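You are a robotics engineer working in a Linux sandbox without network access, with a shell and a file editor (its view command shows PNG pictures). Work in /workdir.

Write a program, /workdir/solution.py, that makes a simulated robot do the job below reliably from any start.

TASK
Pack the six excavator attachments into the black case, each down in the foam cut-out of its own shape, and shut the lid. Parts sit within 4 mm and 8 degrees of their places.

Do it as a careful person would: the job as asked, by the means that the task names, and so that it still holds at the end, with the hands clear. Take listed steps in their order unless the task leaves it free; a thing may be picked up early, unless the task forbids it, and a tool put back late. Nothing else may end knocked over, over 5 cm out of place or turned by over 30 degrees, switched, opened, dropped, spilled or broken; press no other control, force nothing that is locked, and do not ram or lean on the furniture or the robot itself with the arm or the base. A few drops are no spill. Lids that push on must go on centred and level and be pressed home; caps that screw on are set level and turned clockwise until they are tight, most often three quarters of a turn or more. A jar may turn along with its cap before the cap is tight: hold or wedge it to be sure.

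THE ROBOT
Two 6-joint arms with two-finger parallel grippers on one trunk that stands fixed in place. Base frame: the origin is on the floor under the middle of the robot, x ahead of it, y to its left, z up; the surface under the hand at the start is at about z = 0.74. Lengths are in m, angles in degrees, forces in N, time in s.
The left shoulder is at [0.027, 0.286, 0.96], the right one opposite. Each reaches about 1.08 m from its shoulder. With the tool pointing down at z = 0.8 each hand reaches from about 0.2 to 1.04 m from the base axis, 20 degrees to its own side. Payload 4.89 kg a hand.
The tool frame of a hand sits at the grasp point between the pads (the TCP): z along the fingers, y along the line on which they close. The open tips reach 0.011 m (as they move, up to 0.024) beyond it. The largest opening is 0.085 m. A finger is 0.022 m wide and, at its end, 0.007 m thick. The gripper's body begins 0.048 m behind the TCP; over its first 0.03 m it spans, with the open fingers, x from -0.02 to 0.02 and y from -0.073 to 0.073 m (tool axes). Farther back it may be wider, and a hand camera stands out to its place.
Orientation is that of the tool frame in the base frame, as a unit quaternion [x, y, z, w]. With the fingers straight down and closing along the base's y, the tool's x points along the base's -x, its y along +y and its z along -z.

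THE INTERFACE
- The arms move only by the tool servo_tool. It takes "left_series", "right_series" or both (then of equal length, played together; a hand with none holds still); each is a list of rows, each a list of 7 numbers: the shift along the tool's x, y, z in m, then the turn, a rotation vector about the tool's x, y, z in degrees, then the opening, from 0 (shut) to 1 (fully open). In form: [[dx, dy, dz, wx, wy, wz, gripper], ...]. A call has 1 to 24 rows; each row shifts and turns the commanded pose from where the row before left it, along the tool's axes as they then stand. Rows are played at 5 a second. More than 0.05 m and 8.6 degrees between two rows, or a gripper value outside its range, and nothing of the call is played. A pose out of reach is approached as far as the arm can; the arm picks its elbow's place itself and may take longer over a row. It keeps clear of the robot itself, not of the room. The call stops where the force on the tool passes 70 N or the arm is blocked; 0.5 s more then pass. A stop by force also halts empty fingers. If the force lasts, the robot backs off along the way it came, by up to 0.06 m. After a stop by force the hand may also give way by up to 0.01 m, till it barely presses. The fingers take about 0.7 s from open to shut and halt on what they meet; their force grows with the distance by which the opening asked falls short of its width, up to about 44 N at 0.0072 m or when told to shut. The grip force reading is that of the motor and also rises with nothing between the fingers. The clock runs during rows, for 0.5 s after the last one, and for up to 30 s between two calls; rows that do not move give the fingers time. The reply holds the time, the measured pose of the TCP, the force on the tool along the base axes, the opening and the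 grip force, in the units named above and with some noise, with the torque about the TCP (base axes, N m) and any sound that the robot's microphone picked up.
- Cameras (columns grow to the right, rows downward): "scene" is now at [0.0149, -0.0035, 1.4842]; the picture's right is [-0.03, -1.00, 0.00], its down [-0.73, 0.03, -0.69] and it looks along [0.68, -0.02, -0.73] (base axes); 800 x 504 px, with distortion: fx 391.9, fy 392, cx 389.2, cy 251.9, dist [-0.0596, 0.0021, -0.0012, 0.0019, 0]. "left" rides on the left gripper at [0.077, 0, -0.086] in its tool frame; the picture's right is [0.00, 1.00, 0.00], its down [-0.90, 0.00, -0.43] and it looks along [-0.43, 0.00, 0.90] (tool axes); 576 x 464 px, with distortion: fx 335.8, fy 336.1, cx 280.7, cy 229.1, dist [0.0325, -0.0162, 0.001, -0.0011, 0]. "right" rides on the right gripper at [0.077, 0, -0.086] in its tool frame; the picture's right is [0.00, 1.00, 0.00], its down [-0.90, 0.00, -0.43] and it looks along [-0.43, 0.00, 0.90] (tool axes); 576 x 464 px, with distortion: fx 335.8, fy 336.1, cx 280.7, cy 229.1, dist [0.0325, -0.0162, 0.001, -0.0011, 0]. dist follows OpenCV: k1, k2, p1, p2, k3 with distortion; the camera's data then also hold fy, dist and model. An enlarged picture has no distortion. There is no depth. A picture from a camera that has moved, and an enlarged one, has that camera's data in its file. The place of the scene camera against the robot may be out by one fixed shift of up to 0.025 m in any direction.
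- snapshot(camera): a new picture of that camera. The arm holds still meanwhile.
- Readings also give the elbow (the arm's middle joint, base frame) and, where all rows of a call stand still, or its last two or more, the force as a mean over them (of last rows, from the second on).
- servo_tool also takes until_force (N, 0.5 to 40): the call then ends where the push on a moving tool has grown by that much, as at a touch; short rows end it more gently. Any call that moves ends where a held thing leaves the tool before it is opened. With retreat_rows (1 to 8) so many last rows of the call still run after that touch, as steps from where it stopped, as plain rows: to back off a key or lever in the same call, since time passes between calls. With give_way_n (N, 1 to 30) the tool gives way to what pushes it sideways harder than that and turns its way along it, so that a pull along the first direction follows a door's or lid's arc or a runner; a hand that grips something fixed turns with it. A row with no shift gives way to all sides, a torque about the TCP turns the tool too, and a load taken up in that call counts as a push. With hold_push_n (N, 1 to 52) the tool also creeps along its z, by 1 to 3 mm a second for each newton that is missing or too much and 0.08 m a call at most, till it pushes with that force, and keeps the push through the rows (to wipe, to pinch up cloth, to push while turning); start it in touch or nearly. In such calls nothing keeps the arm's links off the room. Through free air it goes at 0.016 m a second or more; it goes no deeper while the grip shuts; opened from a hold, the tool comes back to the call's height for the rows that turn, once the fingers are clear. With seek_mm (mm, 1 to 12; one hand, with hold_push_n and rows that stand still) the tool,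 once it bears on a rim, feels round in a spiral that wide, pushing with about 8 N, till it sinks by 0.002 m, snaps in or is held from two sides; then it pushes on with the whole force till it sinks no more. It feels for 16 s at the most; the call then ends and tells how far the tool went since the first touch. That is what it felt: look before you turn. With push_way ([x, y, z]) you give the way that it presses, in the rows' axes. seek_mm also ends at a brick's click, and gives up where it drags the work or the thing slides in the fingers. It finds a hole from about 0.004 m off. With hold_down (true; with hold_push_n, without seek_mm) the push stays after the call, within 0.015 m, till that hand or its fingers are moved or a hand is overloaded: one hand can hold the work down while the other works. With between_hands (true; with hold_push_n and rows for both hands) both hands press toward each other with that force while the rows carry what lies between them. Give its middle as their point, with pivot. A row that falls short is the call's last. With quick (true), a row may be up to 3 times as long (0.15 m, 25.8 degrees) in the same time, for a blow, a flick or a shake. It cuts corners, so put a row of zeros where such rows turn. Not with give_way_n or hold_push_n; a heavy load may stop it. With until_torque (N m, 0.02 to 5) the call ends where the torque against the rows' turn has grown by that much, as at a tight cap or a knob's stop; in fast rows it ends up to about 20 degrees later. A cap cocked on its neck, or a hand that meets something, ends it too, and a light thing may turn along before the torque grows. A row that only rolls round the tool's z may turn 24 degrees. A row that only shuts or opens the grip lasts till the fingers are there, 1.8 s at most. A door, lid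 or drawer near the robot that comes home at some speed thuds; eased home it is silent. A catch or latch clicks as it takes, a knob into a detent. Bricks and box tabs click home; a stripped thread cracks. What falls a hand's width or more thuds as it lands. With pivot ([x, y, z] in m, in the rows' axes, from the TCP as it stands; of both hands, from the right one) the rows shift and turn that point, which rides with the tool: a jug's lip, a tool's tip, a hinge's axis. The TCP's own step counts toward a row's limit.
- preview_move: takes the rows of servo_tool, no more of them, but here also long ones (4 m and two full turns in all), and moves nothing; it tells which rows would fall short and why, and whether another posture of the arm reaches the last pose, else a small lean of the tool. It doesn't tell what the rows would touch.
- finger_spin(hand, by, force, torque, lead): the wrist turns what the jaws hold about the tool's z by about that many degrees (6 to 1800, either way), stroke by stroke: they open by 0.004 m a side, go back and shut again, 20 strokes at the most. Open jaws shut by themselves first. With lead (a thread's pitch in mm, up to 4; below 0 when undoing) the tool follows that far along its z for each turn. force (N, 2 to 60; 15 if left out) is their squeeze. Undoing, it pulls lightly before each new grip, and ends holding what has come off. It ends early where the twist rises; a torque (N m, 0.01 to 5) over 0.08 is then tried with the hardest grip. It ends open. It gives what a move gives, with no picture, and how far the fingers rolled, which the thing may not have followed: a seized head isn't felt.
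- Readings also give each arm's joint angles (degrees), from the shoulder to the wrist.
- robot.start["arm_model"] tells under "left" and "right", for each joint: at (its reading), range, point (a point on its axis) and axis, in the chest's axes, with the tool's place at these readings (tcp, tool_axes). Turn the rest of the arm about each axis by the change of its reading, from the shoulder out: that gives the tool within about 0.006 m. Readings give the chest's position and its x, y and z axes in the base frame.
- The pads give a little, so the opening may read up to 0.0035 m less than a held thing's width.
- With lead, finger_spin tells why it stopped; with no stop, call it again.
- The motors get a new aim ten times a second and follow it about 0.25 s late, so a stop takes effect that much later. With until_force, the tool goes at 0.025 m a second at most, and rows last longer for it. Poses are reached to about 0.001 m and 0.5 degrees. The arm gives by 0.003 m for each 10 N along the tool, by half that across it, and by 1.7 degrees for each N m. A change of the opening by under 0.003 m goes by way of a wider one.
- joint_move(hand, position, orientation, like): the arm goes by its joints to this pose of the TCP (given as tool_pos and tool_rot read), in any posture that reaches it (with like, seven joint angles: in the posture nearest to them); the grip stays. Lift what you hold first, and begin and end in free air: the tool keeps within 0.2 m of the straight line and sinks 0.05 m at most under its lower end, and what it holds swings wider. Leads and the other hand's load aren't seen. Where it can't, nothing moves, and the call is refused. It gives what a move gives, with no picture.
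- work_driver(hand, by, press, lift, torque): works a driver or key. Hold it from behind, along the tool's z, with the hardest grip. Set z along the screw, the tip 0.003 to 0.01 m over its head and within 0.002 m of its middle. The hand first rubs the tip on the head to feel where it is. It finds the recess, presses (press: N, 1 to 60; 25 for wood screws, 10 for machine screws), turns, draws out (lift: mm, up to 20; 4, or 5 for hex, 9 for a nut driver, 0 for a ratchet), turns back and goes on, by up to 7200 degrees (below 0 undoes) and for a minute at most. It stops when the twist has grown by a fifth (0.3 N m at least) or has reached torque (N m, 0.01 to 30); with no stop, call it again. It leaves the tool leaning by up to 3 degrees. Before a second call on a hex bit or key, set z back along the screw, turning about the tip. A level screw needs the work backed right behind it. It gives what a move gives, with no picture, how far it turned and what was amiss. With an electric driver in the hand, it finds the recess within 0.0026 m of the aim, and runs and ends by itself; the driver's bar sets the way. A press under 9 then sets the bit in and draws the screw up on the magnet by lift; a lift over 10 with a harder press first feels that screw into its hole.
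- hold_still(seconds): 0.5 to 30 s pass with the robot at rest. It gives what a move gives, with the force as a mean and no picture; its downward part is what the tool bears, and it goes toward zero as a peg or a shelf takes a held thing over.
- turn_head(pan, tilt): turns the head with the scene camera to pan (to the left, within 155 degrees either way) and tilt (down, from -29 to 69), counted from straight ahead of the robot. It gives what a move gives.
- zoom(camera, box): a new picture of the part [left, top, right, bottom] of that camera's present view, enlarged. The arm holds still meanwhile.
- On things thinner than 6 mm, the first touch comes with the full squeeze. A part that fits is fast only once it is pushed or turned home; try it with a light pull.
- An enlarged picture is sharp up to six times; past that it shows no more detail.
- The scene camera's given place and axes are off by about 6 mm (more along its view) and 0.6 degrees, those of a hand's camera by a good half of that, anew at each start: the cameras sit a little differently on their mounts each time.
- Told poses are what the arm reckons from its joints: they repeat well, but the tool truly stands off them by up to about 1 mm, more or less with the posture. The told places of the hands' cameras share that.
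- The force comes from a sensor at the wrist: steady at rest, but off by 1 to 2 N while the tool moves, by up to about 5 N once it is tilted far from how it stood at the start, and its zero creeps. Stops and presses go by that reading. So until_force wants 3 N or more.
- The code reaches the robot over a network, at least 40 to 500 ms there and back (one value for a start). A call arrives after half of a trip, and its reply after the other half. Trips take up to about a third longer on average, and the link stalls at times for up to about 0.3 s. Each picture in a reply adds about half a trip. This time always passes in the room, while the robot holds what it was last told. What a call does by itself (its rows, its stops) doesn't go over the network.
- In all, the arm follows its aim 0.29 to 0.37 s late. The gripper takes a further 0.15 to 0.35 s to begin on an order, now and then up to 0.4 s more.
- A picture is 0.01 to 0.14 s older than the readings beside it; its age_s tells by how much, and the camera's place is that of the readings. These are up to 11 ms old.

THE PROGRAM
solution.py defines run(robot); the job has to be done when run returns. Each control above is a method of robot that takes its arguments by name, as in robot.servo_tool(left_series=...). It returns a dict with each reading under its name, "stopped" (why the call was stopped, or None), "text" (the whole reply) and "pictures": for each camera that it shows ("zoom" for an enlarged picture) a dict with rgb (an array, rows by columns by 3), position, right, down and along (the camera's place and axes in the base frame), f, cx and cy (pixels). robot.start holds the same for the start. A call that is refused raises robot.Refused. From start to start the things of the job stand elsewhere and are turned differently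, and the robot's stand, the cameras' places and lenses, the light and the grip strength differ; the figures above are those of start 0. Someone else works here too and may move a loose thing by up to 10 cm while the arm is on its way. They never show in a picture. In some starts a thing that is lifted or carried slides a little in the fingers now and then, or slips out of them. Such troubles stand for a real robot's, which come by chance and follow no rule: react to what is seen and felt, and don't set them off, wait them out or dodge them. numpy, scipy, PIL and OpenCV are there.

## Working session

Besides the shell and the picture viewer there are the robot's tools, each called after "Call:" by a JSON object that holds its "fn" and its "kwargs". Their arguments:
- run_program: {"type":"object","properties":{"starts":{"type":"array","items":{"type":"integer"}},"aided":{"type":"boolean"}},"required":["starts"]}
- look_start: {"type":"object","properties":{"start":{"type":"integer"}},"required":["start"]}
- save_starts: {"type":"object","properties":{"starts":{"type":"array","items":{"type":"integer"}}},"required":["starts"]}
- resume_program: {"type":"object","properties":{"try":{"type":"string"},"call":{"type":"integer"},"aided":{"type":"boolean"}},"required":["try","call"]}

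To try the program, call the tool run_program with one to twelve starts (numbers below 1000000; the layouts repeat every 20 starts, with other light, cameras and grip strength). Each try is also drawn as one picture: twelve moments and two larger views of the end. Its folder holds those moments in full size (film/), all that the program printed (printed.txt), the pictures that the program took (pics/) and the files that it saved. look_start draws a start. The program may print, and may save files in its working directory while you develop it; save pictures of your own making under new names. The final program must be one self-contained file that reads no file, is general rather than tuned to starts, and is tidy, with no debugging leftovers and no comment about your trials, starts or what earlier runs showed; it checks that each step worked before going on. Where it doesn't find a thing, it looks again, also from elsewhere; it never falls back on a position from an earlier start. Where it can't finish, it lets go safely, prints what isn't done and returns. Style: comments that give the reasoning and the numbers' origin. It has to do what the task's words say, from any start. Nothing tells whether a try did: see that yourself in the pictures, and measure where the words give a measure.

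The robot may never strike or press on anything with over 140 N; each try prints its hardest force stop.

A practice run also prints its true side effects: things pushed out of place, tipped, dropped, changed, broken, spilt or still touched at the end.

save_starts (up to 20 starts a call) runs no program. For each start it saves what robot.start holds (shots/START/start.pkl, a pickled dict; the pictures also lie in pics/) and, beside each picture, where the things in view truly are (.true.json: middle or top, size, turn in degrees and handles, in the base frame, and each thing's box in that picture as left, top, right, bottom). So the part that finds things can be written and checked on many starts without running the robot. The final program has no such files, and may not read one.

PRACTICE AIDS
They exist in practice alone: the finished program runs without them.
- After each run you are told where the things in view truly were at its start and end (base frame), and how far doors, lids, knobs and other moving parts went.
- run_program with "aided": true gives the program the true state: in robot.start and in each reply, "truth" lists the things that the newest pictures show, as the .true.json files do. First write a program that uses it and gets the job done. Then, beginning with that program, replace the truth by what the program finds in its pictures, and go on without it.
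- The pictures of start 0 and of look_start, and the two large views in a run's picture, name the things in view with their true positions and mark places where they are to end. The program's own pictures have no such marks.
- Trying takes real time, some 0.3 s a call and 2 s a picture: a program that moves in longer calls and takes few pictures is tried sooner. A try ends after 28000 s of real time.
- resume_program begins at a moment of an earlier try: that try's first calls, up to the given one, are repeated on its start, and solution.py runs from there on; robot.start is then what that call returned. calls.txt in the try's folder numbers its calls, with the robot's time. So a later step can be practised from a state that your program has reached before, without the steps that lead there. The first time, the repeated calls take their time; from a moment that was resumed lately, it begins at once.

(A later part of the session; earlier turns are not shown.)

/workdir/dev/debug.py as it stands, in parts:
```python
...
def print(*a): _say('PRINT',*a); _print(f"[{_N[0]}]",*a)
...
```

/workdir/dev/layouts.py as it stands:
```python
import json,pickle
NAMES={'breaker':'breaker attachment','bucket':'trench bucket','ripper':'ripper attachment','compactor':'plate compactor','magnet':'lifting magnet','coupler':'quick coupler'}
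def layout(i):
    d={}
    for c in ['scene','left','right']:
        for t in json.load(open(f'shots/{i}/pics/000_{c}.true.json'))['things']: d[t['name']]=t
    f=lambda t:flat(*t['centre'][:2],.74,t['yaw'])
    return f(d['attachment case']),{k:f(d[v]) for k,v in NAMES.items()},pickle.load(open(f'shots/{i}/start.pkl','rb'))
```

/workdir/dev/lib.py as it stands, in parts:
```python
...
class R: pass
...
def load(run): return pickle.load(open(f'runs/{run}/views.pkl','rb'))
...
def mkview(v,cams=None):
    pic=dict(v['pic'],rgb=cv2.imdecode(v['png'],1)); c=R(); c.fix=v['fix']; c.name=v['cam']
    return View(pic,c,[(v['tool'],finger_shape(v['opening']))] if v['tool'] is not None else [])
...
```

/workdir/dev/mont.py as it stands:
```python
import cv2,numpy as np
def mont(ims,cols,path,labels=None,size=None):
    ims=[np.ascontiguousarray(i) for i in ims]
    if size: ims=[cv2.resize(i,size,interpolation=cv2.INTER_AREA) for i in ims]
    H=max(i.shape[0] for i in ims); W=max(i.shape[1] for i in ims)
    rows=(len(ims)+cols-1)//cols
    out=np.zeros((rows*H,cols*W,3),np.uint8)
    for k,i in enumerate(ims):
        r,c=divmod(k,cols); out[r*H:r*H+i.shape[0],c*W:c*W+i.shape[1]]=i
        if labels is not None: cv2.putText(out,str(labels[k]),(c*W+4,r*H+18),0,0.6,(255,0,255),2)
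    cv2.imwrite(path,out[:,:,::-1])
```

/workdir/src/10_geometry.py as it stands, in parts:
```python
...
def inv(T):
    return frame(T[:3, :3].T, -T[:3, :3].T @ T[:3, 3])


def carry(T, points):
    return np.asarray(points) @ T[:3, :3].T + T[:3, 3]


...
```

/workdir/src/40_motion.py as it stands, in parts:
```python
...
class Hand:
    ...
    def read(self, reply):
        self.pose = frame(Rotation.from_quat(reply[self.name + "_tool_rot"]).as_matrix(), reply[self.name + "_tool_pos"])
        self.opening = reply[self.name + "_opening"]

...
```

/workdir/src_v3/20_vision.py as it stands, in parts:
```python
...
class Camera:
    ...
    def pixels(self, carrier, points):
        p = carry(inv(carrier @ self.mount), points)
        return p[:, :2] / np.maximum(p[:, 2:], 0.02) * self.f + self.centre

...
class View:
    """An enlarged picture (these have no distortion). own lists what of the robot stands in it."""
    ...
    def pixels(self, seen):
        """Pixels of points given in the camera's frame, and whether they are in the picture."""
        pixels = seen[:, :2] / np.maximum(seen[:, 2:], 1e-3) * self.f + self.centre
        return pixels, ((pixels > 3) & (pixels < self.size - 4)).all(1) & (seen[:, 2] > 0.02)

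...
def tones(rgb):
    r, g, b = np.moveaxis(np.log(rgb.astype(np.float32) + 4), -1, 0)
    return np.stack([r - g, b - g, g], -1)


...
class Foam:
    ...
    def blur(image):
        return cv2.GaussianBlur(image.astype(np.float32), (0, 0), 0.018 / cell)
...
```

View /workdir/tmp/v.png

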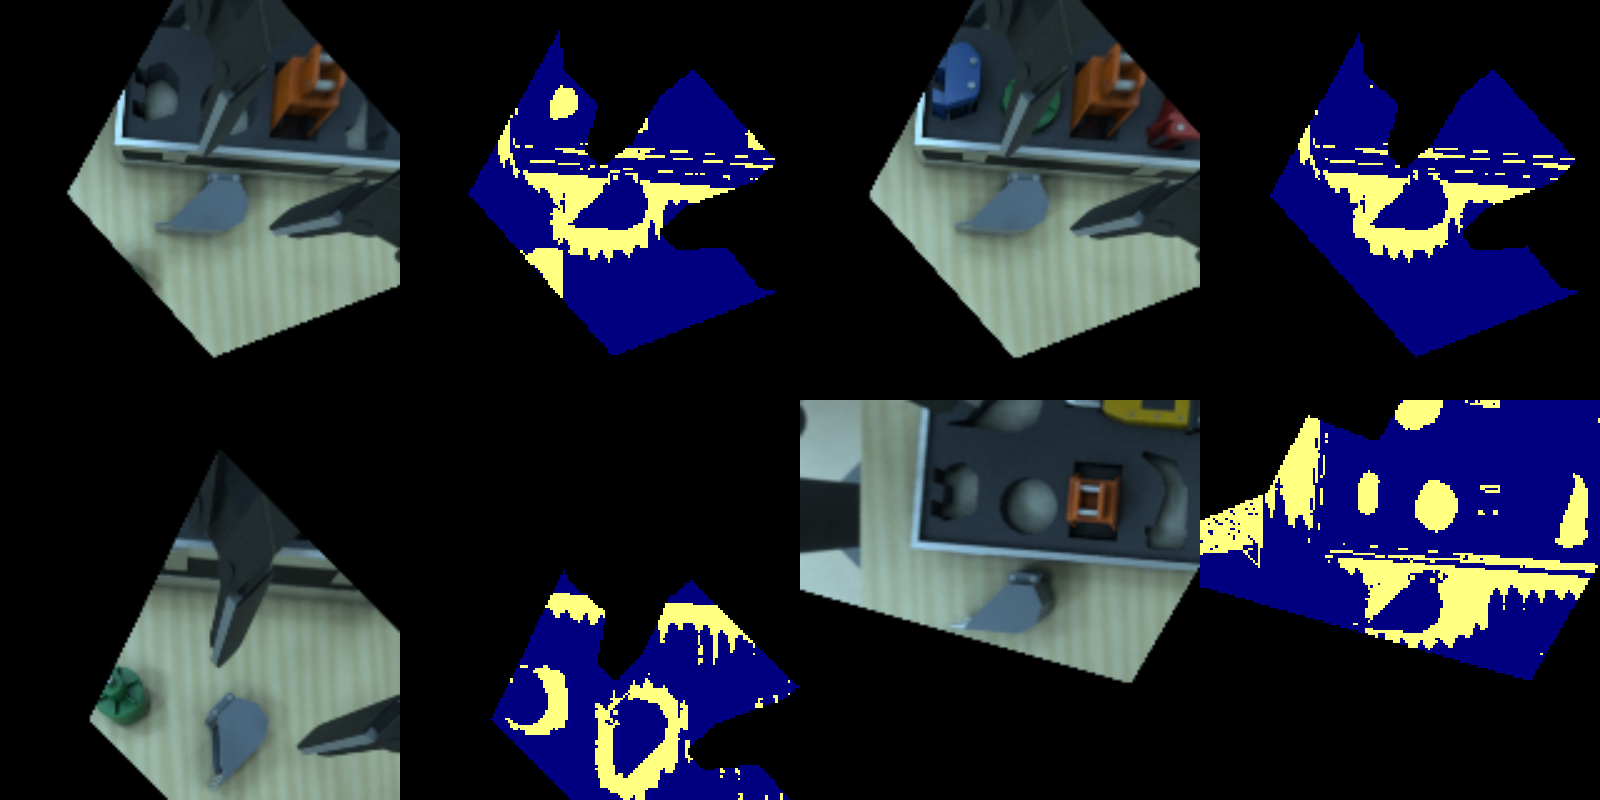

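Call:
{"fn": "save_starts", "kwargs": {"starts": [100,101,102,103,104,105,106,107,108,109,110,111,112,113,114,115,116,117,118,119]}}

```text
shots/100: start.pkl, pics/000_scene.true.json, pics/000_right.true.json, pics/000_left.true.json
shots/101: start.pkl, pics/000_scene.true.json, pics/000_right.true.json, pics/000_left.true.json
shots/102: start.pkl, pics/000_scene.true.json, pics/000_right.true.json, pics/000_left.true.json
shots/103: start.pkl, pics/000_scene.true.json, pics/000_right.true.json, pics/000_left.true.json
shots/104: start.pkl, pics/000_scene.true.json, pics/000_right.true.json, pics/000_left.true.json
shots/105: start.pkl, pics/000_scene.true.json, pics/000_right.true.json, pics/000_left.true.json
shots/106: start.pkl, pics/000_scene.true.json, pics/000_right.true.json, pics/000_left.true.json
shots/107: start.pkl, pics/000_scene.true.json, pics/000_right.true.json, pics/000_left.true.json
shots/108: start.pkl, pics/000_scene.true.json, pics/000_right.true.json, pics/000_left.true.json
shots/109: start.pkl, pics/000_scene.true.json, pics/000_right.true.json, pics/000_left.true.json
shots/110: start.pkl, pics/000_scene.true.json, pics/000_right.true.json, pics/000_left.true.json
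shots/111: start.pkl, pics/000_scene.true.json, pics/000_right.true.json, pics/000_left.true.json
shots/112: start.pkl, pics/000_scene.true.json, pics/000_right.true.json, pics/000_left.true.json
shots/113: start.pkl, pics/000_scene.true.json, pics/000_right.true.json, pics/000_left.true.json
shots/114: start.pkl, pics/000_scene.true.json, pics/000_right.true.json, pics/000_left.true.json
shots/115: start.pkl, pics/000_scene.true.json, pics/000_right.true.json, pics/000_left.true.json
shots/116: start.pkl, pics/000_scene.true.json, pics/000_right.true.json, pics/000_left.true.json
shots/117: start.pkl, pics/000_scene.true.json, pics/000_right.true.json, pics/000_left.true.json
shots/118: start.pkl, pics/000_scene.true.json, pics/000_right.true.json, pics/000_left.true.json
shots/119: start.pkl, pics/000_scene.true.json, pics/000_right.true.json, pics/000_left.true.json
```

```bash
cd /workdir && cat > dev/a4.py <<'E'
exec(open('dev/lib.py').read())
def mode(t):
    t=t.reshape(-1,3); t=t[(t[:,2]>4.3)&(t[:,2]<5.5)]
    if len(t)<50: return np.zeros(3),0
    H,ex,ey=np.histogram2d(t[:,0],t[:,1],[np.arange(-.5,.7,.01),np.arange(-.9,.4,.01)]); H=cv2.GaussianBlur(H,(0,0),2)
    i,j=np.unravel_index(H.argmax(),H.shape); w=np.hypot(t[:,0]-ex[i],t[:,1]-ey[j])<.06
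    return np.median(t[w],0),w.mean()
np.set_printoptions(precision=2,suppress=True,linewidth=200)
d=load('015_start47')
for i,v in enumerate(d['views'][:34]):
    view=mkview(v); print(i,v['cam'],view.wood,*mode(tones(view.rgb[::4,::4])))
E
python3 dev/a4.py | cut -c1-70; ls shots | wc -l
```

```text
0 scene [ 0.09 -0.23  4.94] [ 0.   -0.07  5.16] 0.3694407158836689
1 left [ 0.11 -0.26  5.2 ] [-0.15 -0.12  5.14] 0.6443524449304796
2 right [ 0.1  -0.26  5.06] [ 0.1  -0.26  5.06] 0.6120152214395596
3 right [ 0.1  -0.26  5.07] [ 0.11 -0.26  5.06] 0.5794897574462737
4 right [ 0.11 -0.27  5.02] [ 0.11 -0.27  5.03] 0.6525272224930928
5 right [ 0.1  -0.25  5.01] [ 0.1  -0.25  5.04] 0.5335424052358877
6 left [ 0.11 -0.26  5.2 ] [-0.16 -0.11  5.01] 0.6081596339603457
7 left [ 0.11 -0.26  5.2 ] [-0.16 -0.12  5.09] 0.6986091466289486
8 left [ 0.11 -0.26  5.2 ] [-0.16 -0.11  5.11] 0.6122647631408177
9 right [ 0.1  -0.24  5.05] [ 0.1  -0.25  5.08] 0.5846715884009438
10 right [ 0.1  -0.23  5.08] [ 0.1  -0.24  5.12] 0.6288723191636559
11 right [ 0.1  -0.25  5.16] [ 0.03 -0.11  4.65] 0.4899912967798085
12 right [ 0.1  -0.24  5.27] [ 0.03 -0.11  4.74] 0.527418723070897
13 right [ 0.11 -0.27  5.02] [ 0.03 -0.11  4.54] 0.3669629935910688
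14 left [ 0.11 -0.26  5.2 ] [-0.15 -0.11  5.14] 0.8719289449179858
15 left [ 0.11 -0.26  5.2 ] [-0.15 -0.12  5.14] 0.8229151663546017
16 left [ 0.11 -0.26  5.2 ] [-0.17 -0.09  5.42] 0.2132367338946544
17 left [ 0.11 -0.26  5.2 ] [-0.28  0.17  4.38] 0.29863344051446944
18 left [ 0.11 -0.26  5.2 ] [-0.28  0.17  4.42] 0.5840200117716303
19 left [ 0.11 -0.26  5.2 ] [-0.15 -0.11  5.21] 0.4706336939721793
20 right [ 0.1  -0.25  4.98] [ 0.09 -0.22  5.09] 0.6393885827181034
21 right [ 0.1  -0.25  4.89] [ 0.11 -0.27  4.75] 0.6674448010893882
22 left [ 0.11 -0.26  5.2 ] [-0.16 -0.11  5.12] 0.8722996020466174
23 left [ 0.11 -0.26  5.2 ] [-0.16 -0.11  5.15] 0.8639460610361959
24 left [ 0.11 -0.26  5.2 ] [-0.16 -0.11  4.99] 0.6121891227111232
25 scene [ 0.09 -0.23  4.97] [ 0.   -0.06  5.22] 0.49456713780918726
26 left [ 0.11 -0.26  5.2 ] [-0.16 -0.11  5.14] 0.8398353768327188
27 left [ 0.11 -0.26  5.2 ] [-0.16 -0.11  5.03] 0.5731375747688962
28 scene [ 0.09 -0.23  4.98] [ 0.   -0.06  5.2 ] 0.4860750582955695
29 right [ 0.1  -0.25  5.07] [ 0.1  -0.25  5.07] 0.6897053473990542
30 right [ 0.1  -0.25  4.96] [ 0.1  -0.25  4.96] 0.7648064268011281
31 right [ 0.1  -0.25  4.99] [ 0.1  -0.25  5.  ] 0.8013386066321874
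32 right [ 0.1  -0.25  4.96] [ 0.1  -0.25  4.96] 0.8823251045035098
33 right [ 0.1  -0.25  5.14] [ 0.1  -0.25  5.14] 0.6202262291410012
40
```

```bash
cd /workdir && cat > dev/a4.py <<'E'
exec(open('dev/lib.py').read())
import os
def mode(t):
    t=t[(t[:,2]>4.3)]
    if len(t)<10: return np.zeros(3),0,0
    n=cKDTree(t[:,:2]).query_ball_point(t[:,:2],.04,return_length=True); w=np.linalg.norm(t[:,:2]-t[n.argmax(),:2],axis=1)<.06
    return np.median(t[w],0),round(w.mean(),2),w.sum()
np.set_printoptions(precision=2,suppress=True,linewidth=200,floatmode='fixed',sign=' ')
g=np.array(list(itertools.product(np.arange(.55,.95,.008),np.arange(-.45,.45,.008),[.74])))
for i in sorted(map(int,os.listdir('shots'))):
    s=pickle.load(open(f'shots/{i}/start.pkl','rb')); out=[]
    for c in('scene','left','right'):
        cam=R(); cam.fix=np.eye(4); v=View(s['pictures'][c],cam); px,ok=v.pixels(carry(inv(v.pose),g)); px=px[ok].astype(int)
        t=tones(cv2.blur(v.rgb,(5,5))[px[:,1],px[:,0]]); m=mode(t); out.append(f"{m[0]} {m[1]:.2f} {m[2]:4d} {'!' if np.abs(v.wood-m[0])[:2].max()>.05 else ' '}")
    print(f'{i:3d}',*out)
E
python3 dev/a4.py
```

```text
  0 [ 0.10 -0.20  5.02] 0.84 3761   [ 0.12 -0.23  4.66] 0.85 2077   [ 0.12 -0.21  5.00] 0.89 1512  
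  1 [ 0.14 -0.26  5.18] 0.87 3941 ! [ 0.16 -0.30  5.05] 0.83 2405   [ 0.14 -0.27  5.12] 0.84 1600  
  2 [ 0.09 -0.22  5.15] 0.81 3524   [ 0.17 -0.27  5.23] 0.83 2346   [ 0.10 -0.20  5.10] 0.89 1422  
  3 [ 0.16 -0.26  5.16] 0.67 2848   [ 0.16 -0.27  5.12] 0.75 1677   [ 0.10 -0.24  5.08] 0.66 1863  
  4 [ 0.15 -0.30  5.26] 0.79 3884   [ 0.15 -0.31  5.06] 0.77 2589   [ 0.14 -0.27  5.02] 0.76 1386  
  5 [ 0.12 -0.28  4.71] 0.80 3358 ! [ 0.13 -0.29  4.98] 0.78 1401   [ 0.13 -0.29  4.80] 0.81 2206  
  6 [ 0.14 -0.31  5.01] 0.81 3190 ! [ 0.07 -0.29  5.15] 0.72 1952   [ 0.10 -0.29  4.88] 0.79 1273 !
  7 [ 0.15 -0.31  5.05] 0.81 3316 ! [ 0.15 -0.32  5.05] 0.78 2278   [ 0.15 -0.31  5.03] 0.90 1313  
  8 [ 0.13 -0.26  5.00] 0.73 3228 ! [ 0.21 -0.31  4.94] 0.78 1679   [ 0.05 -0.20  5.19] 0.80 1890  
  9 [ 0.13 -0.25  4.98] 0.64 2426   [ 0.13 -0.25  4.68] 0.70  822   [ 0.13 -0.26  5.11] 0.73 2197  
 10 [ 0.12 -0.32  5.05] 0.83 3504 ! [ 0.16 -0.35  4.97] 0.68 1461   [ 0.19 -0.37  5.00] 0.86 2727  
 11 [ 0.16 -0.29  5.16] 0.63 2672   [ 0.05  0.00  4.43] 0.42  976 ! [ 0.15 -0.26  5.15] 0.65 1917  
 12 [ 0.15 -0.30  4.84] 0.70 2865 ! [ 0.16 -0.31  4.94] 0.67 1230   [ 0.17 -0.32  4.97] 0.69 1792  
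 13 [ 0.15 -0.34  5.05] 0.79 3438 ! [ 0.12 -0.33  5.02] 0.73 2239   [ 0.10 -0.31  5.16] 0.73 1709 !
 14 [ 0.15 -0.33  5.08] 0.76 3124 ! [ 0.12 -0.29  5.17] 0.68 1587   [ 0.14 -0.29  5.10] 0.83 1969  
 15 [ 0.03 -0.19  5.15] 0.70 2922   [ 0.14 -0.24  5.14] 0.59 1246   [ 0.16 -0.27  5.20] 0.69 1894  
 16 [ 0.16 -0.29  5.11] 0.80 3522 ! [ 0.11 -0.26  5.16] 0.73 1970   [ 0.15 -0.26  5.15] 0.75 1546  
 17 [ 0.15 -0.28  4.98] 0.74 3006 ! [ 0.08 -0.23  4.94] 0.76 1553   [ 0.17 -0.29  5.01] 0.73 1631  
 18 [ 0.18 -0.29  5.06] 0.82 3525   [ 0.18 -0.30  5.17] 0.70 2380   [ 0.12 -0.26  5.06] 0.89 1773  
 19 [ 0.15 -0.32  4.93] 0.81 3626   [ 0.16 -0.33  4.88] 0.78 2149   [ 0.14 -0.33  4.91] 0.91 2483  
100 [ 0.03 -0.19  5.02] 0.83 3760   [ 0.11 -0.24  5.02] 0.81 2425   [ 0.09 -0.22  5.19] 0.82 1609  
101 [ 0.16 -0.30  4.98] 0.88 3885 ! [ 0.16 -0.30  4.96] 0.86 2783   [ 0.17 -0.31  4.87] 0.83 1791 !
102 [ 0.13 -0.30  5.04] 0.83 3433 ! [ 0.17 -0.30  4.97] 0.81 2160   [ 0.12 -0.27  5.04] 0.79 1889  
103 [ 0.16 -0.29  5.00] 0.77 2998 ! [ 0.16 -0.29  5.10] 0.75 1450   [ 0.15 -0.30  5.00] 0.72 1759  
104 [ 0.13 -0.33  5.04] 0.85 3894 ! [ 0.15 -0.32  4.88] 0.78 2412   [ 0.10 -0.30  4.93] 0.82 1322  
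105 [ 0.14 -0.27  4.97] 0.78 3586 ! [ 0.15 -0.29  5.19] 0.75 1749   [ 0.14 -0.27  5.03] 0.76 2273  
106 [ 0.19 -0.29  5.19] 0.77 3561 ! [ 0.13 -0.28  5.16] 0.66 2298   [ 0.18 -0.28  5.24] 0.68 1569 !
107 [ 0.08 -0.19  5.08] 0.80 3324   [ 0.07 -0.24  5.06] 0.78 2320   [ 0.08 -0.24  4.98] 0.79 1854  
108 [ 0.11 -0.23  4.96] 0.73 3247   [ 0.15 -0.25  5.15] 0.79 1816   [ 0.13 -0.25  5.11] 0.69 2083  
109 [ 0.06 -0.20  5.07] 0.62 2599   [ 0.08 -0.23  5.04] 0.58  858   [ 0.06 -0.19  5.10] 0.68 2308  
110 [ 0.08 -0.21  5.22] 0.79 3395   [ 0.10 -0.22  5.16] 0.72 1772   [ 0.12 -0.23  5.09] 0.89 2556  
111 [ 0.08 -0.24  5.04] 0.64 2602   [ 0.13 -0.29  5.00] 0.54  868   [ 0.12 -0.28  5.04] 0.63 1860  
112 [ 0.14 -0.29  5.00] 0.65 2815 ! [ 0.11 -0.29  4.87] 0.70 1193   [ 0.10 -0.27  5.08] 0.67 2130  
113 [ 0.12 -0.29  4.90] 0.82 3261 ! [ 0.15 -0.30  5.16] 0.74 1918   [ 0.12 -0.27  4.96] 0.78 2053  
114 [ 0.17 -0.29  5.04] 0.73 2687 ! [ 0.20 -0.33  4.73] 0.69 1318   [ 0.16 -0.29  5.06] 0.77 1931  
115 [ 0.16 -0.34  4.91] 0.77 3031 ! [ 0.15 -0.32  5.05] 0.72 1396   [ 0.14 -0.31  5.06] 0.73 1788  
116 [ 0.12 -0.27  4.88] 0.85 3341 ! [ 0.14 -0.28  5.07] 0.80 2008   [ 0.11 -0.24  5.35] 0.67 1625  
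117 [ 0.14 -0.31  5.05] 0.70 3019 ! [ 0.18 -0.36  4.91] 0.82 1414   [ 0.12 -0.31  5.34] 0.60 1542  
118 [ 0.10 -0.26  5.03] 0.82 3490   [ 0.11 -0.26  4.98] 0.73 2128   [ 0.08 -0.25  4.95] 0.88 1508  
119 [ 0.18 -0.31  5.15] 0.78 3379   [ 0.17 -0.31  5.06] 0.77 1836   [ 0.12 -0.27  5.25] 0.86 2303  
```

```bash
cd /workdir && ls dev src && wc -l src/*.py && cat src/00_head.py src/10_geometry.py
```

```text
dev:
a1.py
a2.py
a3.py
a4.py
build.sh
c1.py
c2.py
c3.py
c4.py
c5.py
c6.py
case.json
case_a.json
debug.py
dropdata.py
e1.py
e2.py
e3.py
e4.py
explib.py
fit.py
g1.py
geo.py
inject.py
l1.py
l2.py
layouts.py
lib.py
lidonly.py
m0.py
m1.py
mont.py
p1.py
p2.py
parts.json
pm.py
replay.py
s1.py
s2.py
s3.py
shape.py
t1.py
t2.py
t3.py
t4.py
t5.py
t6.py
t7.py
t8.py
t9.py
tr.sh
v1.py
v2.py

src:
00_head.py
10_geometry.py
20_vision.py
30_arm.py
40_motion.py
50_job.py
     1 src/00_head.py
   328 src/10_geometry.py
   469 src/20_vision.py
   166 src/30_arm.py
   224 src/40_motion.py
   643 src/50_job.py
  1831 total
"""Packs six excavator attachments into their foam cut-outs and shuts the case."""
import itertools
from collections import Counter, defaultdict, namedtuple
from contextlib import suppress
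from functools import lru_cache, partial

import cv2
import numpy as np
from numpy.lib.stride_tricks import sliding_window_view
from scipy.optimize import least_squares
from scipy.sparse import csr_matrix
from scipy.sparse.csgraph import dijkstra
from scipy.spatial import ConvexHull, cKDTree
from scipy.spatial.transform import Rotation

MM = 0.001
HANDS = ("left", "right")
TABLE_Z = 0.74  # from the job's description; the case's measured foot refines it


# ------------------------------------------------------------------ frames

def frame(R=None, p=(0, 0, 0)):
    T = np.eye(4)
    T[:3, 3] = p
    if R is not None:
        T[:3, :3] = R
    return T


def shift(x=0.0, y=0.0, z=0.0):
    return frame(p=(x, y, z))


def turn(axis, degrees):
    return frame(Rotation.from_euler(axis, degrees, degrees=True).as_matrix())


def flat(x, y, z, yaw):
    return shift(x, y, z) @ turn("z", yaw)


def twist(v):
    """The frame for six small numbers: a shift in m and a rotation vector in rad."""
    return frame(Rotation.from_rotvec(v[3:]).as_matrix(), v[:3])


def untwist(T):
    return np.r_[T[:3, 3], Rotation.from_matrix(T[:3, :3]).as_rotvec()]


def inv(T):
    return frame(T[:3, :3].T, -T[:3, :3].T @ T[:3, 3])


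def carry(T, points):
    return np.asarray(points) @ T[:3, :3].T + T[:3, 3]


def unit(v):
    return v / np.maximum(np.linalg.norm(v, axis=-1, keepdims=True), 1e-12)


def yaw_of(T):
    return np.degrees(np.arctan2(T[1, 0], T[0, 0]))


def tilt_of(T):
    return np.degrees(np.arccos(np.clip(T[2, 2], -1, 1)))


def level(T, z):
    return flat(*T[:2, 3], z, yaw_of(T))


def wrap(degrees):
    return (degrees + 180) % 360 - 180


def nearest(place, places):
    return min((np.linalg.norm(place - other) for other in places), default=np.inf)


def beyond(hull, points):
    """How far points lie outside a convex hull on the table; below 0 inside."""
    return (points[..., :2] @ hull.equations[:, :2].T + hull.equations[:, 2]).max(-1)


def sides(count):
    """Turns that take count directions, spread evenly over the sphere by the golden angle, to the z axis."""
    return np.array([turn("y", np.degrees(np.arccos(1 - (2 * k + 1) / count))) @ turn("z", 137.508 * k) for k in range(count)])


def apart(A, B):
    """Distance (m) and angle (degrees) between two frames."""
    cosine = (np.trace(A[:3, :3].T @ B[:3, :3]) - 1) / 2
    return np.linalg.norm(A[:3, 3] - B[:3, 3]), np.degrees(np.arccos(np.clip(cosine, -1, 1)))


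# ------------------------------------------------------------------ shapes
# All sizes of things are in mm. They were measured by fitting these outlines
# to enlarged hand-camera pictures taken from many sides; good to about 0.3 mm.

def ring(x, y, r, n=12, start=0.0):
    a = np.radians(start + np.arange(n) * 360 / n)
    return np.c_[x + r * np.cos(a), y + r * np.sin(a)]


def rect(x0, x1, y0, y1):
    return [(x0, y0), (x1, y0), (x1, y1), (x0, y1)]


def rounded(x0, x1, y0, y1, r=3.5):
    centres = [(x1 - r, y1 - r), (x0 + r, y1 - r), (x0 + r, y0 + r), (x1 - r, y0 + r)]
    return np.vstack([ring(x, y, r, 8, 90 * k)[:3] for k, (x, y) in enumerate(centres)])


def anticlockwise(outline):
    p = np.array(outline, float)
    q = np.roll(p, -1, 0)
    return p if (p[:, 0] * q[:, 1] - p[:, 1] * q[:, 0]).sum() > 0 else p[::-1]


def within(outline, points):
    a, b = outline, np.roll(outline, -1, 0)
    x, y = points[:, :1], points[:, 1:2]
    cross = a[:, 0] + (b[:, 0] - a[:, 0]) * (y - a[:, 1]) / (b[:, 1] - a[:, 1] + 1e-12)
    return (((a[:, 1] > y) != (b[:, 1] > y)) & (x < cross)).sum(1) % 2 == 1


def along_edges(A, B, step):
    """Points every step along the edges A-B: their edge numbers, places and directions."""
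    counts = np.maximum(1, np.round(np.linalg.norm(B - A, axis=1) / step).astype(int))
    edge = np.repeat(np.arange(len(A)), counts)
    t = np.concatenate([(np.arange(n) + 0.5) / n for n in counts])
    return edge, A[edge] + (B - A)[edge] * t[:, None], unit(B - A)[edge]


class Prism:
    """A convex outline drawn out along an axis. Painted ones bear the part's own colour."""

    def __init__(self, axis, lo, hi, outline, painted=True):
        p = anticlockwise(outline)
        n = len(p)
        d = np.roll(p, -1, 0) - p
        order = {"z": [0, 1, 2], "y": [0, 2, 1], "x": [2, 0, 1]}[axis]
        heights = np.repeat(sorted((lo, hi)), n)
        self.painted = painted
        self.corners = np.c_[np.r_[p, p], heights][:, order] * MM
        sides = unit(np.c_[d[:, 1], -d[:, 0], np.zeros(n)])
        self.normals = np.r_[sides, [[0, 0, -1], [0, 0, 1]]][:, order]
        self.offsets = (self.normals @ self.corners.T).max(1)
        i, j = np.arange(n), (np.arange(n) + 1) % n
        # Each edge: its two corners and the two faces that meet in it.
        self.edges = np.r_[np.c_[i, j, i, 0 * i + n], np.c_[i + n, j + n, i, 0 * i + n + 1], np.c_[j, j + n, i, j]]

    def crossing(self, points, eye, grow=0.0):
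        """Where the lines from points (0) to eye (1) leave it; 0 for those that miss it."""
        room = self.offsets + grow - points @ self.normals.T
        rate = (eye - points) @ self.normals.T
        t = room / np.where(np.abs(rate) < 1e-12, 1e-12, rate)
        enter, leave = np.where(rate < -1e-12, t, 0).max(1), np.where(rate >= -1e-12, t, 1).min(1)
        return np.where(enter < leave, leave, 0)


class Shape:
    """A thing made of prisms, with points along its edges for fitting it to pictures."""

    def __init__(self, prisms, step=1.2 * MM):
        self.prisms = prisms
        self.corners = np.vstack([p.corners for p in prisms])
        self.middle = (self.corners.min(0) + self.corners.max(0)) / 2
        self.radius = np.linalg.norm(self.corners - self.middle, axis=1).max()
        A, B = (np.vstack([p.corners[p.edges[:, k]] for p in prisms]) for k in (0, 1))
        edge, self.points, self.ways = along_edges(A, B, step)
        self.faces = [np.vstack([p.normals[p.edges[:, k]] for p in prisms])[edge] for k in (2, 3)]
        self.sharp = (self.faces[0] * self.faces[1]).sum(1) < 0.75  # facets of round things make no edge

    def hides(self, points, eye, grow):
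        return np.any([prism.crossing(points, eye, grow) for prism in self.prisms], 0)

    def centre(self):
        """The centre of its volume, which stands in for that of its weight."""
        grid = self.middle + np.array(list(itertools.product(np.arange(-self.radius, self.radius, 2.5 * MM), repeat=3)))
        return grid[np.any([(grid @ p.normals.T < p.offsets).all(1) for p in self.prisms], 0)].mean(0)

    def patches(self, eye):
        """Points 5 mm apart on a screen through its middle that faces eye: those where eye sees paint,
        those where it sees bare metal, and those up to 10 mm outside the outline."""
        across = np.linalg.svd([eye - self.middle])[2][1:]
        steps = np.arange(-self.radius - 0.012, self.radius + 0.012, 0.005)
        screen = self.middle + np.array(list(itertools.product(steps, steps))) @ across
        crossings = np.array([prism.crossing(2 * screen - eye, eye) for prism in self.prisms])
        hit, painted = crossings.any(0), np.array([prism.painted for prism in self.prisms])[crossings.argmax(0)]
        near = cv2.dilate(hit.reshape(len(steps), -1).astype(np.uint8), np.ones((5, 5))).ravel() > 0
        return screen[hit & painted], screen[hit & ~painted], screen[near & ~hit]

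    def edges(self, eye):
        """The edges seen from eye: points, directions, weights, and the sign of their contrast (0: any)."""
        a, b = (((eye - self.points) * face).sum(1) > 0 for face in self.faces)
        i = np.flatnonzero((a != b) | (a & b & self.sharp))
        i = i[~self.hides(self.points[i], eye, -0.3 * MM)]
        # Outlines show more surely than creases between two faces of one colour.
        return self.points[i], self.ways[i], np.where((a != b)[i], 1.0, 0.5), np.zeros(len(i))


def mirrored(half):
    return half + [(-x, z) for x, z in half[::-1]]


def bracket(middle, inner, outer, cheek, pins, painted=True):
    """Two cheeks, one over the other, with steel pins through them."""
    return ([Prism("z", middle + s * inner, middle + s * outer, cheek, painted) for s in (1, -1)]
            + [Prism("z", middle - outer - 1, middle + outer + 1, ring(x, y, 3.05), False) for x, y in pins])


BREAKER = Shape(
    bracket(16, 10.2, 13.7, rounded(-70.1, -56.9, -18.7, 18.7), [(-64.3, 11), (-64.3, -11)], False)
    + [Prism("z", 0.3, 31.7, rect(-56.9, -52.3, -21.9, 21.9), False),
       Prism("z", 1, 31, [(-52.3, 16.8), (9.4, 16.8), (29.6, 9.6), (29.6, -9.6), (9.4, -16.8), (-52.3, -16.8)]),
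       Prism("x", 29.6, 35.7, ring(0, 16, 6.9), False),
       Prism("x", 35.7, 61.7, ring(0, 16, 4.1), False),
       Prism("y", -1, 1, [(61.7, 12), (70, 15), (70, 17), (61.7, 20)], False),
       Prism("z", 30, 32, rect(-38.4, -6.3, -6.1, 6.1), False)]
    + [Prism("z", 30, 32.8, ring(x, y, 2.1, 6), False) for x in (-44.3, -22.4, 1.6) for y in (12, -12)])

RIPPER = Shape(
    bracket(16.2, 12.1, 15.7, rounded(-47, -34, -12.9, 22.7), [(-41.1, 15.9), (-41.1, -6.1)])
    + [Prism("z", 0.4, 32, rect(-34, -28.3, -14.9, 24.6)),
       Prism("z", 4.9, 27.5, [(-28.3, -7.1), (9.7, 3), (14.1, 21.8), (-28.3, 22.8)]),
       Prism("z", 4.9, 27.5, [(9.7, 3), (28.1, -4.1), (39.6, 7.7), (14.1, 21.8)]),
       Prism("z", 0.6, 31.8, [(-28.3, -3.3), (7.9, 6.5), (9.7, 17.9), (-28.3, 18.9)]),
       Prism("z", 9.4, 23, [(28.1, -4.1), (43.7, -24.9), (46.5, -23.2), (39.6, 7.7)], False)])

BUCKET = Shape(
    bracket(17, 8, 11.8, rounded(-36.5, -5.1, 19.1, 28.8, 3), [(-30.8, 24), (-10.8, 24)])
    + [Prism("z", 0.2, 33.8, [(-43.9, 0.1), (-39.9, -18.5), (-23.2, -29.2), (31.1, -29.2), (23.4, -16.4),
                              (-8.9, 19.1), (-33.6, 19.1)])]
    + [Prism("z", z - 3.4, z + 3.4, [(25.9, -29.3), (45, -28.7), (45, -27.7), (25.9, -23.2)])
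       for z in (4.5, 17, 29.5)])

COUPLER = Shape(
    bracket(15.8, 10.7, 15.3,
            [(-25.9, -10), (19.7, -10), (23, -9), (25, -6.6), (28.2, 1.7), (28.7, 5.4), (27.4, 8.4), (19, 17.5),
             (15.8, 20), (12.2, 20.9), (-14.1, 20.9), (-17.5, 19.9), (-19.5, 17), (-28.6, -6.5), (-28.5, -9)],
            [(-11.1, 14), (10.9, 14)])
    + [Prism("z", 3.6, 28, [(-25.9, -10), (-23.9, -20.8), (-11.2, -20.8), (-15.1, -10)]),
       Prism("z", 3.6, 28, [(6.9, -10), (9, -20.8), (21.6, -20.8), (17.8, -10)]),
       Prism("z", 5.1, 26.5, rect(-19.5, 18.3, -6.6, 7.6), False)])

COMPACTOR = Shape(
    [Prism("y", -22.9, 22.9, mirrored([(29.9, 0.3), (36.8, 5.3), (36.1, 7.2)]), False),
     Prism("z", 31.4, 34.2, rect(-19.9, 19.9, -21.8, 21.8))]
    + [prism for s in (1, -1) for prism in (
        Prism("y", s * 18.9, s * 21.8, mirrored([(27.5, 9.1), (19.9, 34.2)])),
        Prism("y", s * 9.1, s * 12.8, rounded(-16.8, 16.8, 34.2, 46.1)),
        Prism("y", -13.8, 13.8, ring(s * 11, 40.3, 3.05), False))])

MAGNET = Shape([Prism("z", 2.6, 21.7, ring(0, 0, 27, 32)), Prism("z", 0, 2.6, ring(0, 0, 26.5, 32), False),
                Prism("z", 21, 36.8, ring(0, 0, 11.05, 20)), Prism("z", 36, 43, ring(0, 0, 4.05), False)])

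# The case's frame: origin on the table under its middle, x along the hinge, y towards the hinge.
FLOOR, FOAM, RIM = 12.2, 27.9, 32.0  # heights of the cut-outs' floor, the foam's top and the rim
RIM_OUTSIDE, RIM_INSIDE = (150.5, 105.5), (143.4, 98.5)  # half lengths
CUT_OUTS = {name: anticlockwise(outline) * MM for name, outline in {
    "breaker": [(-131.5, 35.3), (-127.9, 31.9), (-118.7, 31.9), (-118.7, 28.6), (-110.5, 28.6), (-110.5, 33.6),
                (-49.8, 33.6), (-28.5, 41), (-28.5, 43.6), (-22.5, 43.6), (-22.5, 46.6), (11.5, 46.6),
                (11.5, 57.5), (-22.5, 57.5), (-22.5, 60.5), (-28.5, 60.5), (-28.5, 63.1), (-49.8, 70.5),
                (-110.5, 70.5), (-110.5, 75.5), (-118.7, 75.5), (-118.7, 72.2), (-127.9, 72.2), (-131.5, 68.8)],
    "bucket": [(33.9, 49), (38.7, 29), (56.2, 18.3), (126.5, 18.9), (126.5, 22.4), (108.6, 26.7), (103.9, 34.3),
               (74.3, 66.8), (76.2, 69.4), (76.3, 76.1), (72.9, 79.5), (45.3, 79.5), (41.9, 76.6), (41.8, 69.8),
               (43.8, 67.1)],
    "ripper": [(-119.2, -84), (-115.8, -87.4), (-83.9, -87.4), (-80.8, -84), (-80.8, -74.6), (-78.6, -74.6),
               (-78.6, -65.5), (-86.9, -65.5), (-96.5, -29.1), (-89.9, -12), (-68.1, 4.7), (-71.5, 9.7),
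               (-104, 2.3), (-118.5, -24.6), (-119.5, -65.5), (-121.5, -65.5), (-121.5, -74.6), (-119.2, -74.6)],
    "compactor": rect(-51.5, -2.5, -83.5, -6.5),
    "magnet": ring(40, -55, 29.05, 16, 11.25),
    "coupler": [(91.6, -61.4), (93.7, -66.8), (120, -77), (124.4, -76.9), (124.9, -74.4), (136.5, -72.1),
                (136.5, -56.2), (125.6, -59.4), (125.6, -41.3), (136.5, -39.1), (136.5, -23.1), (125.6, -26.8),
                (123.7, -21.4), (110.6, -16.4), (105.4, -17.5), (93.7, -28.4), (91.6, -33.4)]}.items()}

# The lid's frame: origin on the hinge; at 0 degrees its axes are the case's.
HINGE = shift(0, 108 * MM, RIM * MM)
LID_OPEN = 100.0  # it rests on its stop
LID_FRONT, LID_THICK = -213.5, 37.5
LIP = (-25, 25, -225, LID_FRONT, 8, 12)  # the finger lip in the middle of the lid's front


def box(x0, x1, y0, y1, z0, z1):
    return Prism("z", z0, z1, rect(x0, x1, y0, y1))


LID = Shape([box(-150.5, 150.5, LID_FRONT, -2.5, 0, LID_THICK), box(*LIP)], 3 * MM)
# It is a shallow tray, and the fingers' knuckles may reach into it: top, four walls, lip and latches.
LID_BOXES = [box(-150.5, 150.5, LID_FRONT, -2.5, 24, LID_THICK), box(*LIP),
             box(-150.5, 150.5, LID_FRONT, -206, 0, 24), box(-150.5, 150.5, -10, -2.5, 0, 24),
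             box(-150.5, -143, LID_FRONT, -2.5, 0, 24), box(143, 150.5, LID_FRONT, -2.5, 0, 24),
             box(-104, -78, -216.5, LID_FRONT, 0, 17), box(78, 104, -216.5, LID_FRONT, 0, 17)]
BASE_BOXES = [box(-150.5, 150.5, -105.5, 105.5, 0, FOAM),
              box(-150.5, 150.5, -108.5, -98.5, 0, RIM), box(-150.5, 150.5, 98.5, 111, 0, RIM),
              box(-150.5, -143.4, -105.5, 105.5, 0, RIM), box(143.4, 150.5, -105.5, 105.5, 0, RIM)]
BASE = Shape(BASE_BOXES, 1.0)


def lid_frame(case, degrees=LID_OPEN):
    return case @ HINGE @ turn("x", -degrees)


# A grip in a part's frame (mm): where the middle between the fingertips goes, the direction in which
# the fingers close, the width between them, and a penalty for a less sure hold. The tips stay 19 mm
# or more over the part's foot, since the cut-outs are 15.7 mm deep and have no room for fingers.
Grip = namedtuple("Grip", "x y z direction width penalty")
# seat: where the part's outline has the same 1.5 mm of room all round in its cut-out.
# turns: the turns about its upright that leave it the same.
Part = namedtuple("Part", "name shape colour seat turns grips")
PARTS = [
    Part("compactor", COMPACTOR, "orange", flat(-27 * MM, -45 * MM, FLOOR * MM, 90), (0, 180),
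         [Grip(0, 0, 22, 90, 43.6, 0), Grip(0, 0, 22, 0, 39.8, 2)]),
    Part("breaker", BREAKER, "yellow", flat(-59.8 * MM, 52.05 * MM, FLOOR * MM, 0), (0,),
         [Grip(-16, 0, 19, 90, 33.6, 0), Grip(-2, 0, 19, 90, 33.6, 1), Grip(-32, 0, 19, 90, 33.6, 1)]),
    Part("bucket", BUCKET, "grey", flat(79.7 * MM, 49.2 * MM, FLOOR * MM, 0), (0,),
         [Grip(-15.5, -0.2, 19.5, 90, 58, 0), Grip(-16.2, -8.65, 21, 42.3, 48.3, 4)]),
    Part("ripper", RIPPER, "red", flat(-95.1 * MM, -38.8 * MM, FLOOR * MM, 90), (0,),
         [Grip(-31.1, 4.85, 19, 90, 39.5, 0), Grip(7.7, 10.8, 18.5, 88.7, 22.5, 1)]),
    Part("coupler", COUPLER, "blue", flat(114.1 * MM, -46.9 * MM, FLOOR * MM, 90), (0,),
         [Grip(1.7, 3.6, 20, -21.1, 50, 0), Grip(10.5, 0.05, 22, 90, 41.7, 2), Grip(-12.5, 0.05, 22, 90, 41.7, 2)]),
    Part("magnet", MAGNET, "green", flat(40 * MM, -55 * MM, FLOOR * MM, 0), tuple(range(0, 360, 30)),
         [Grip(0, 0, 27, 0, 22.1, 0)]),
]
```

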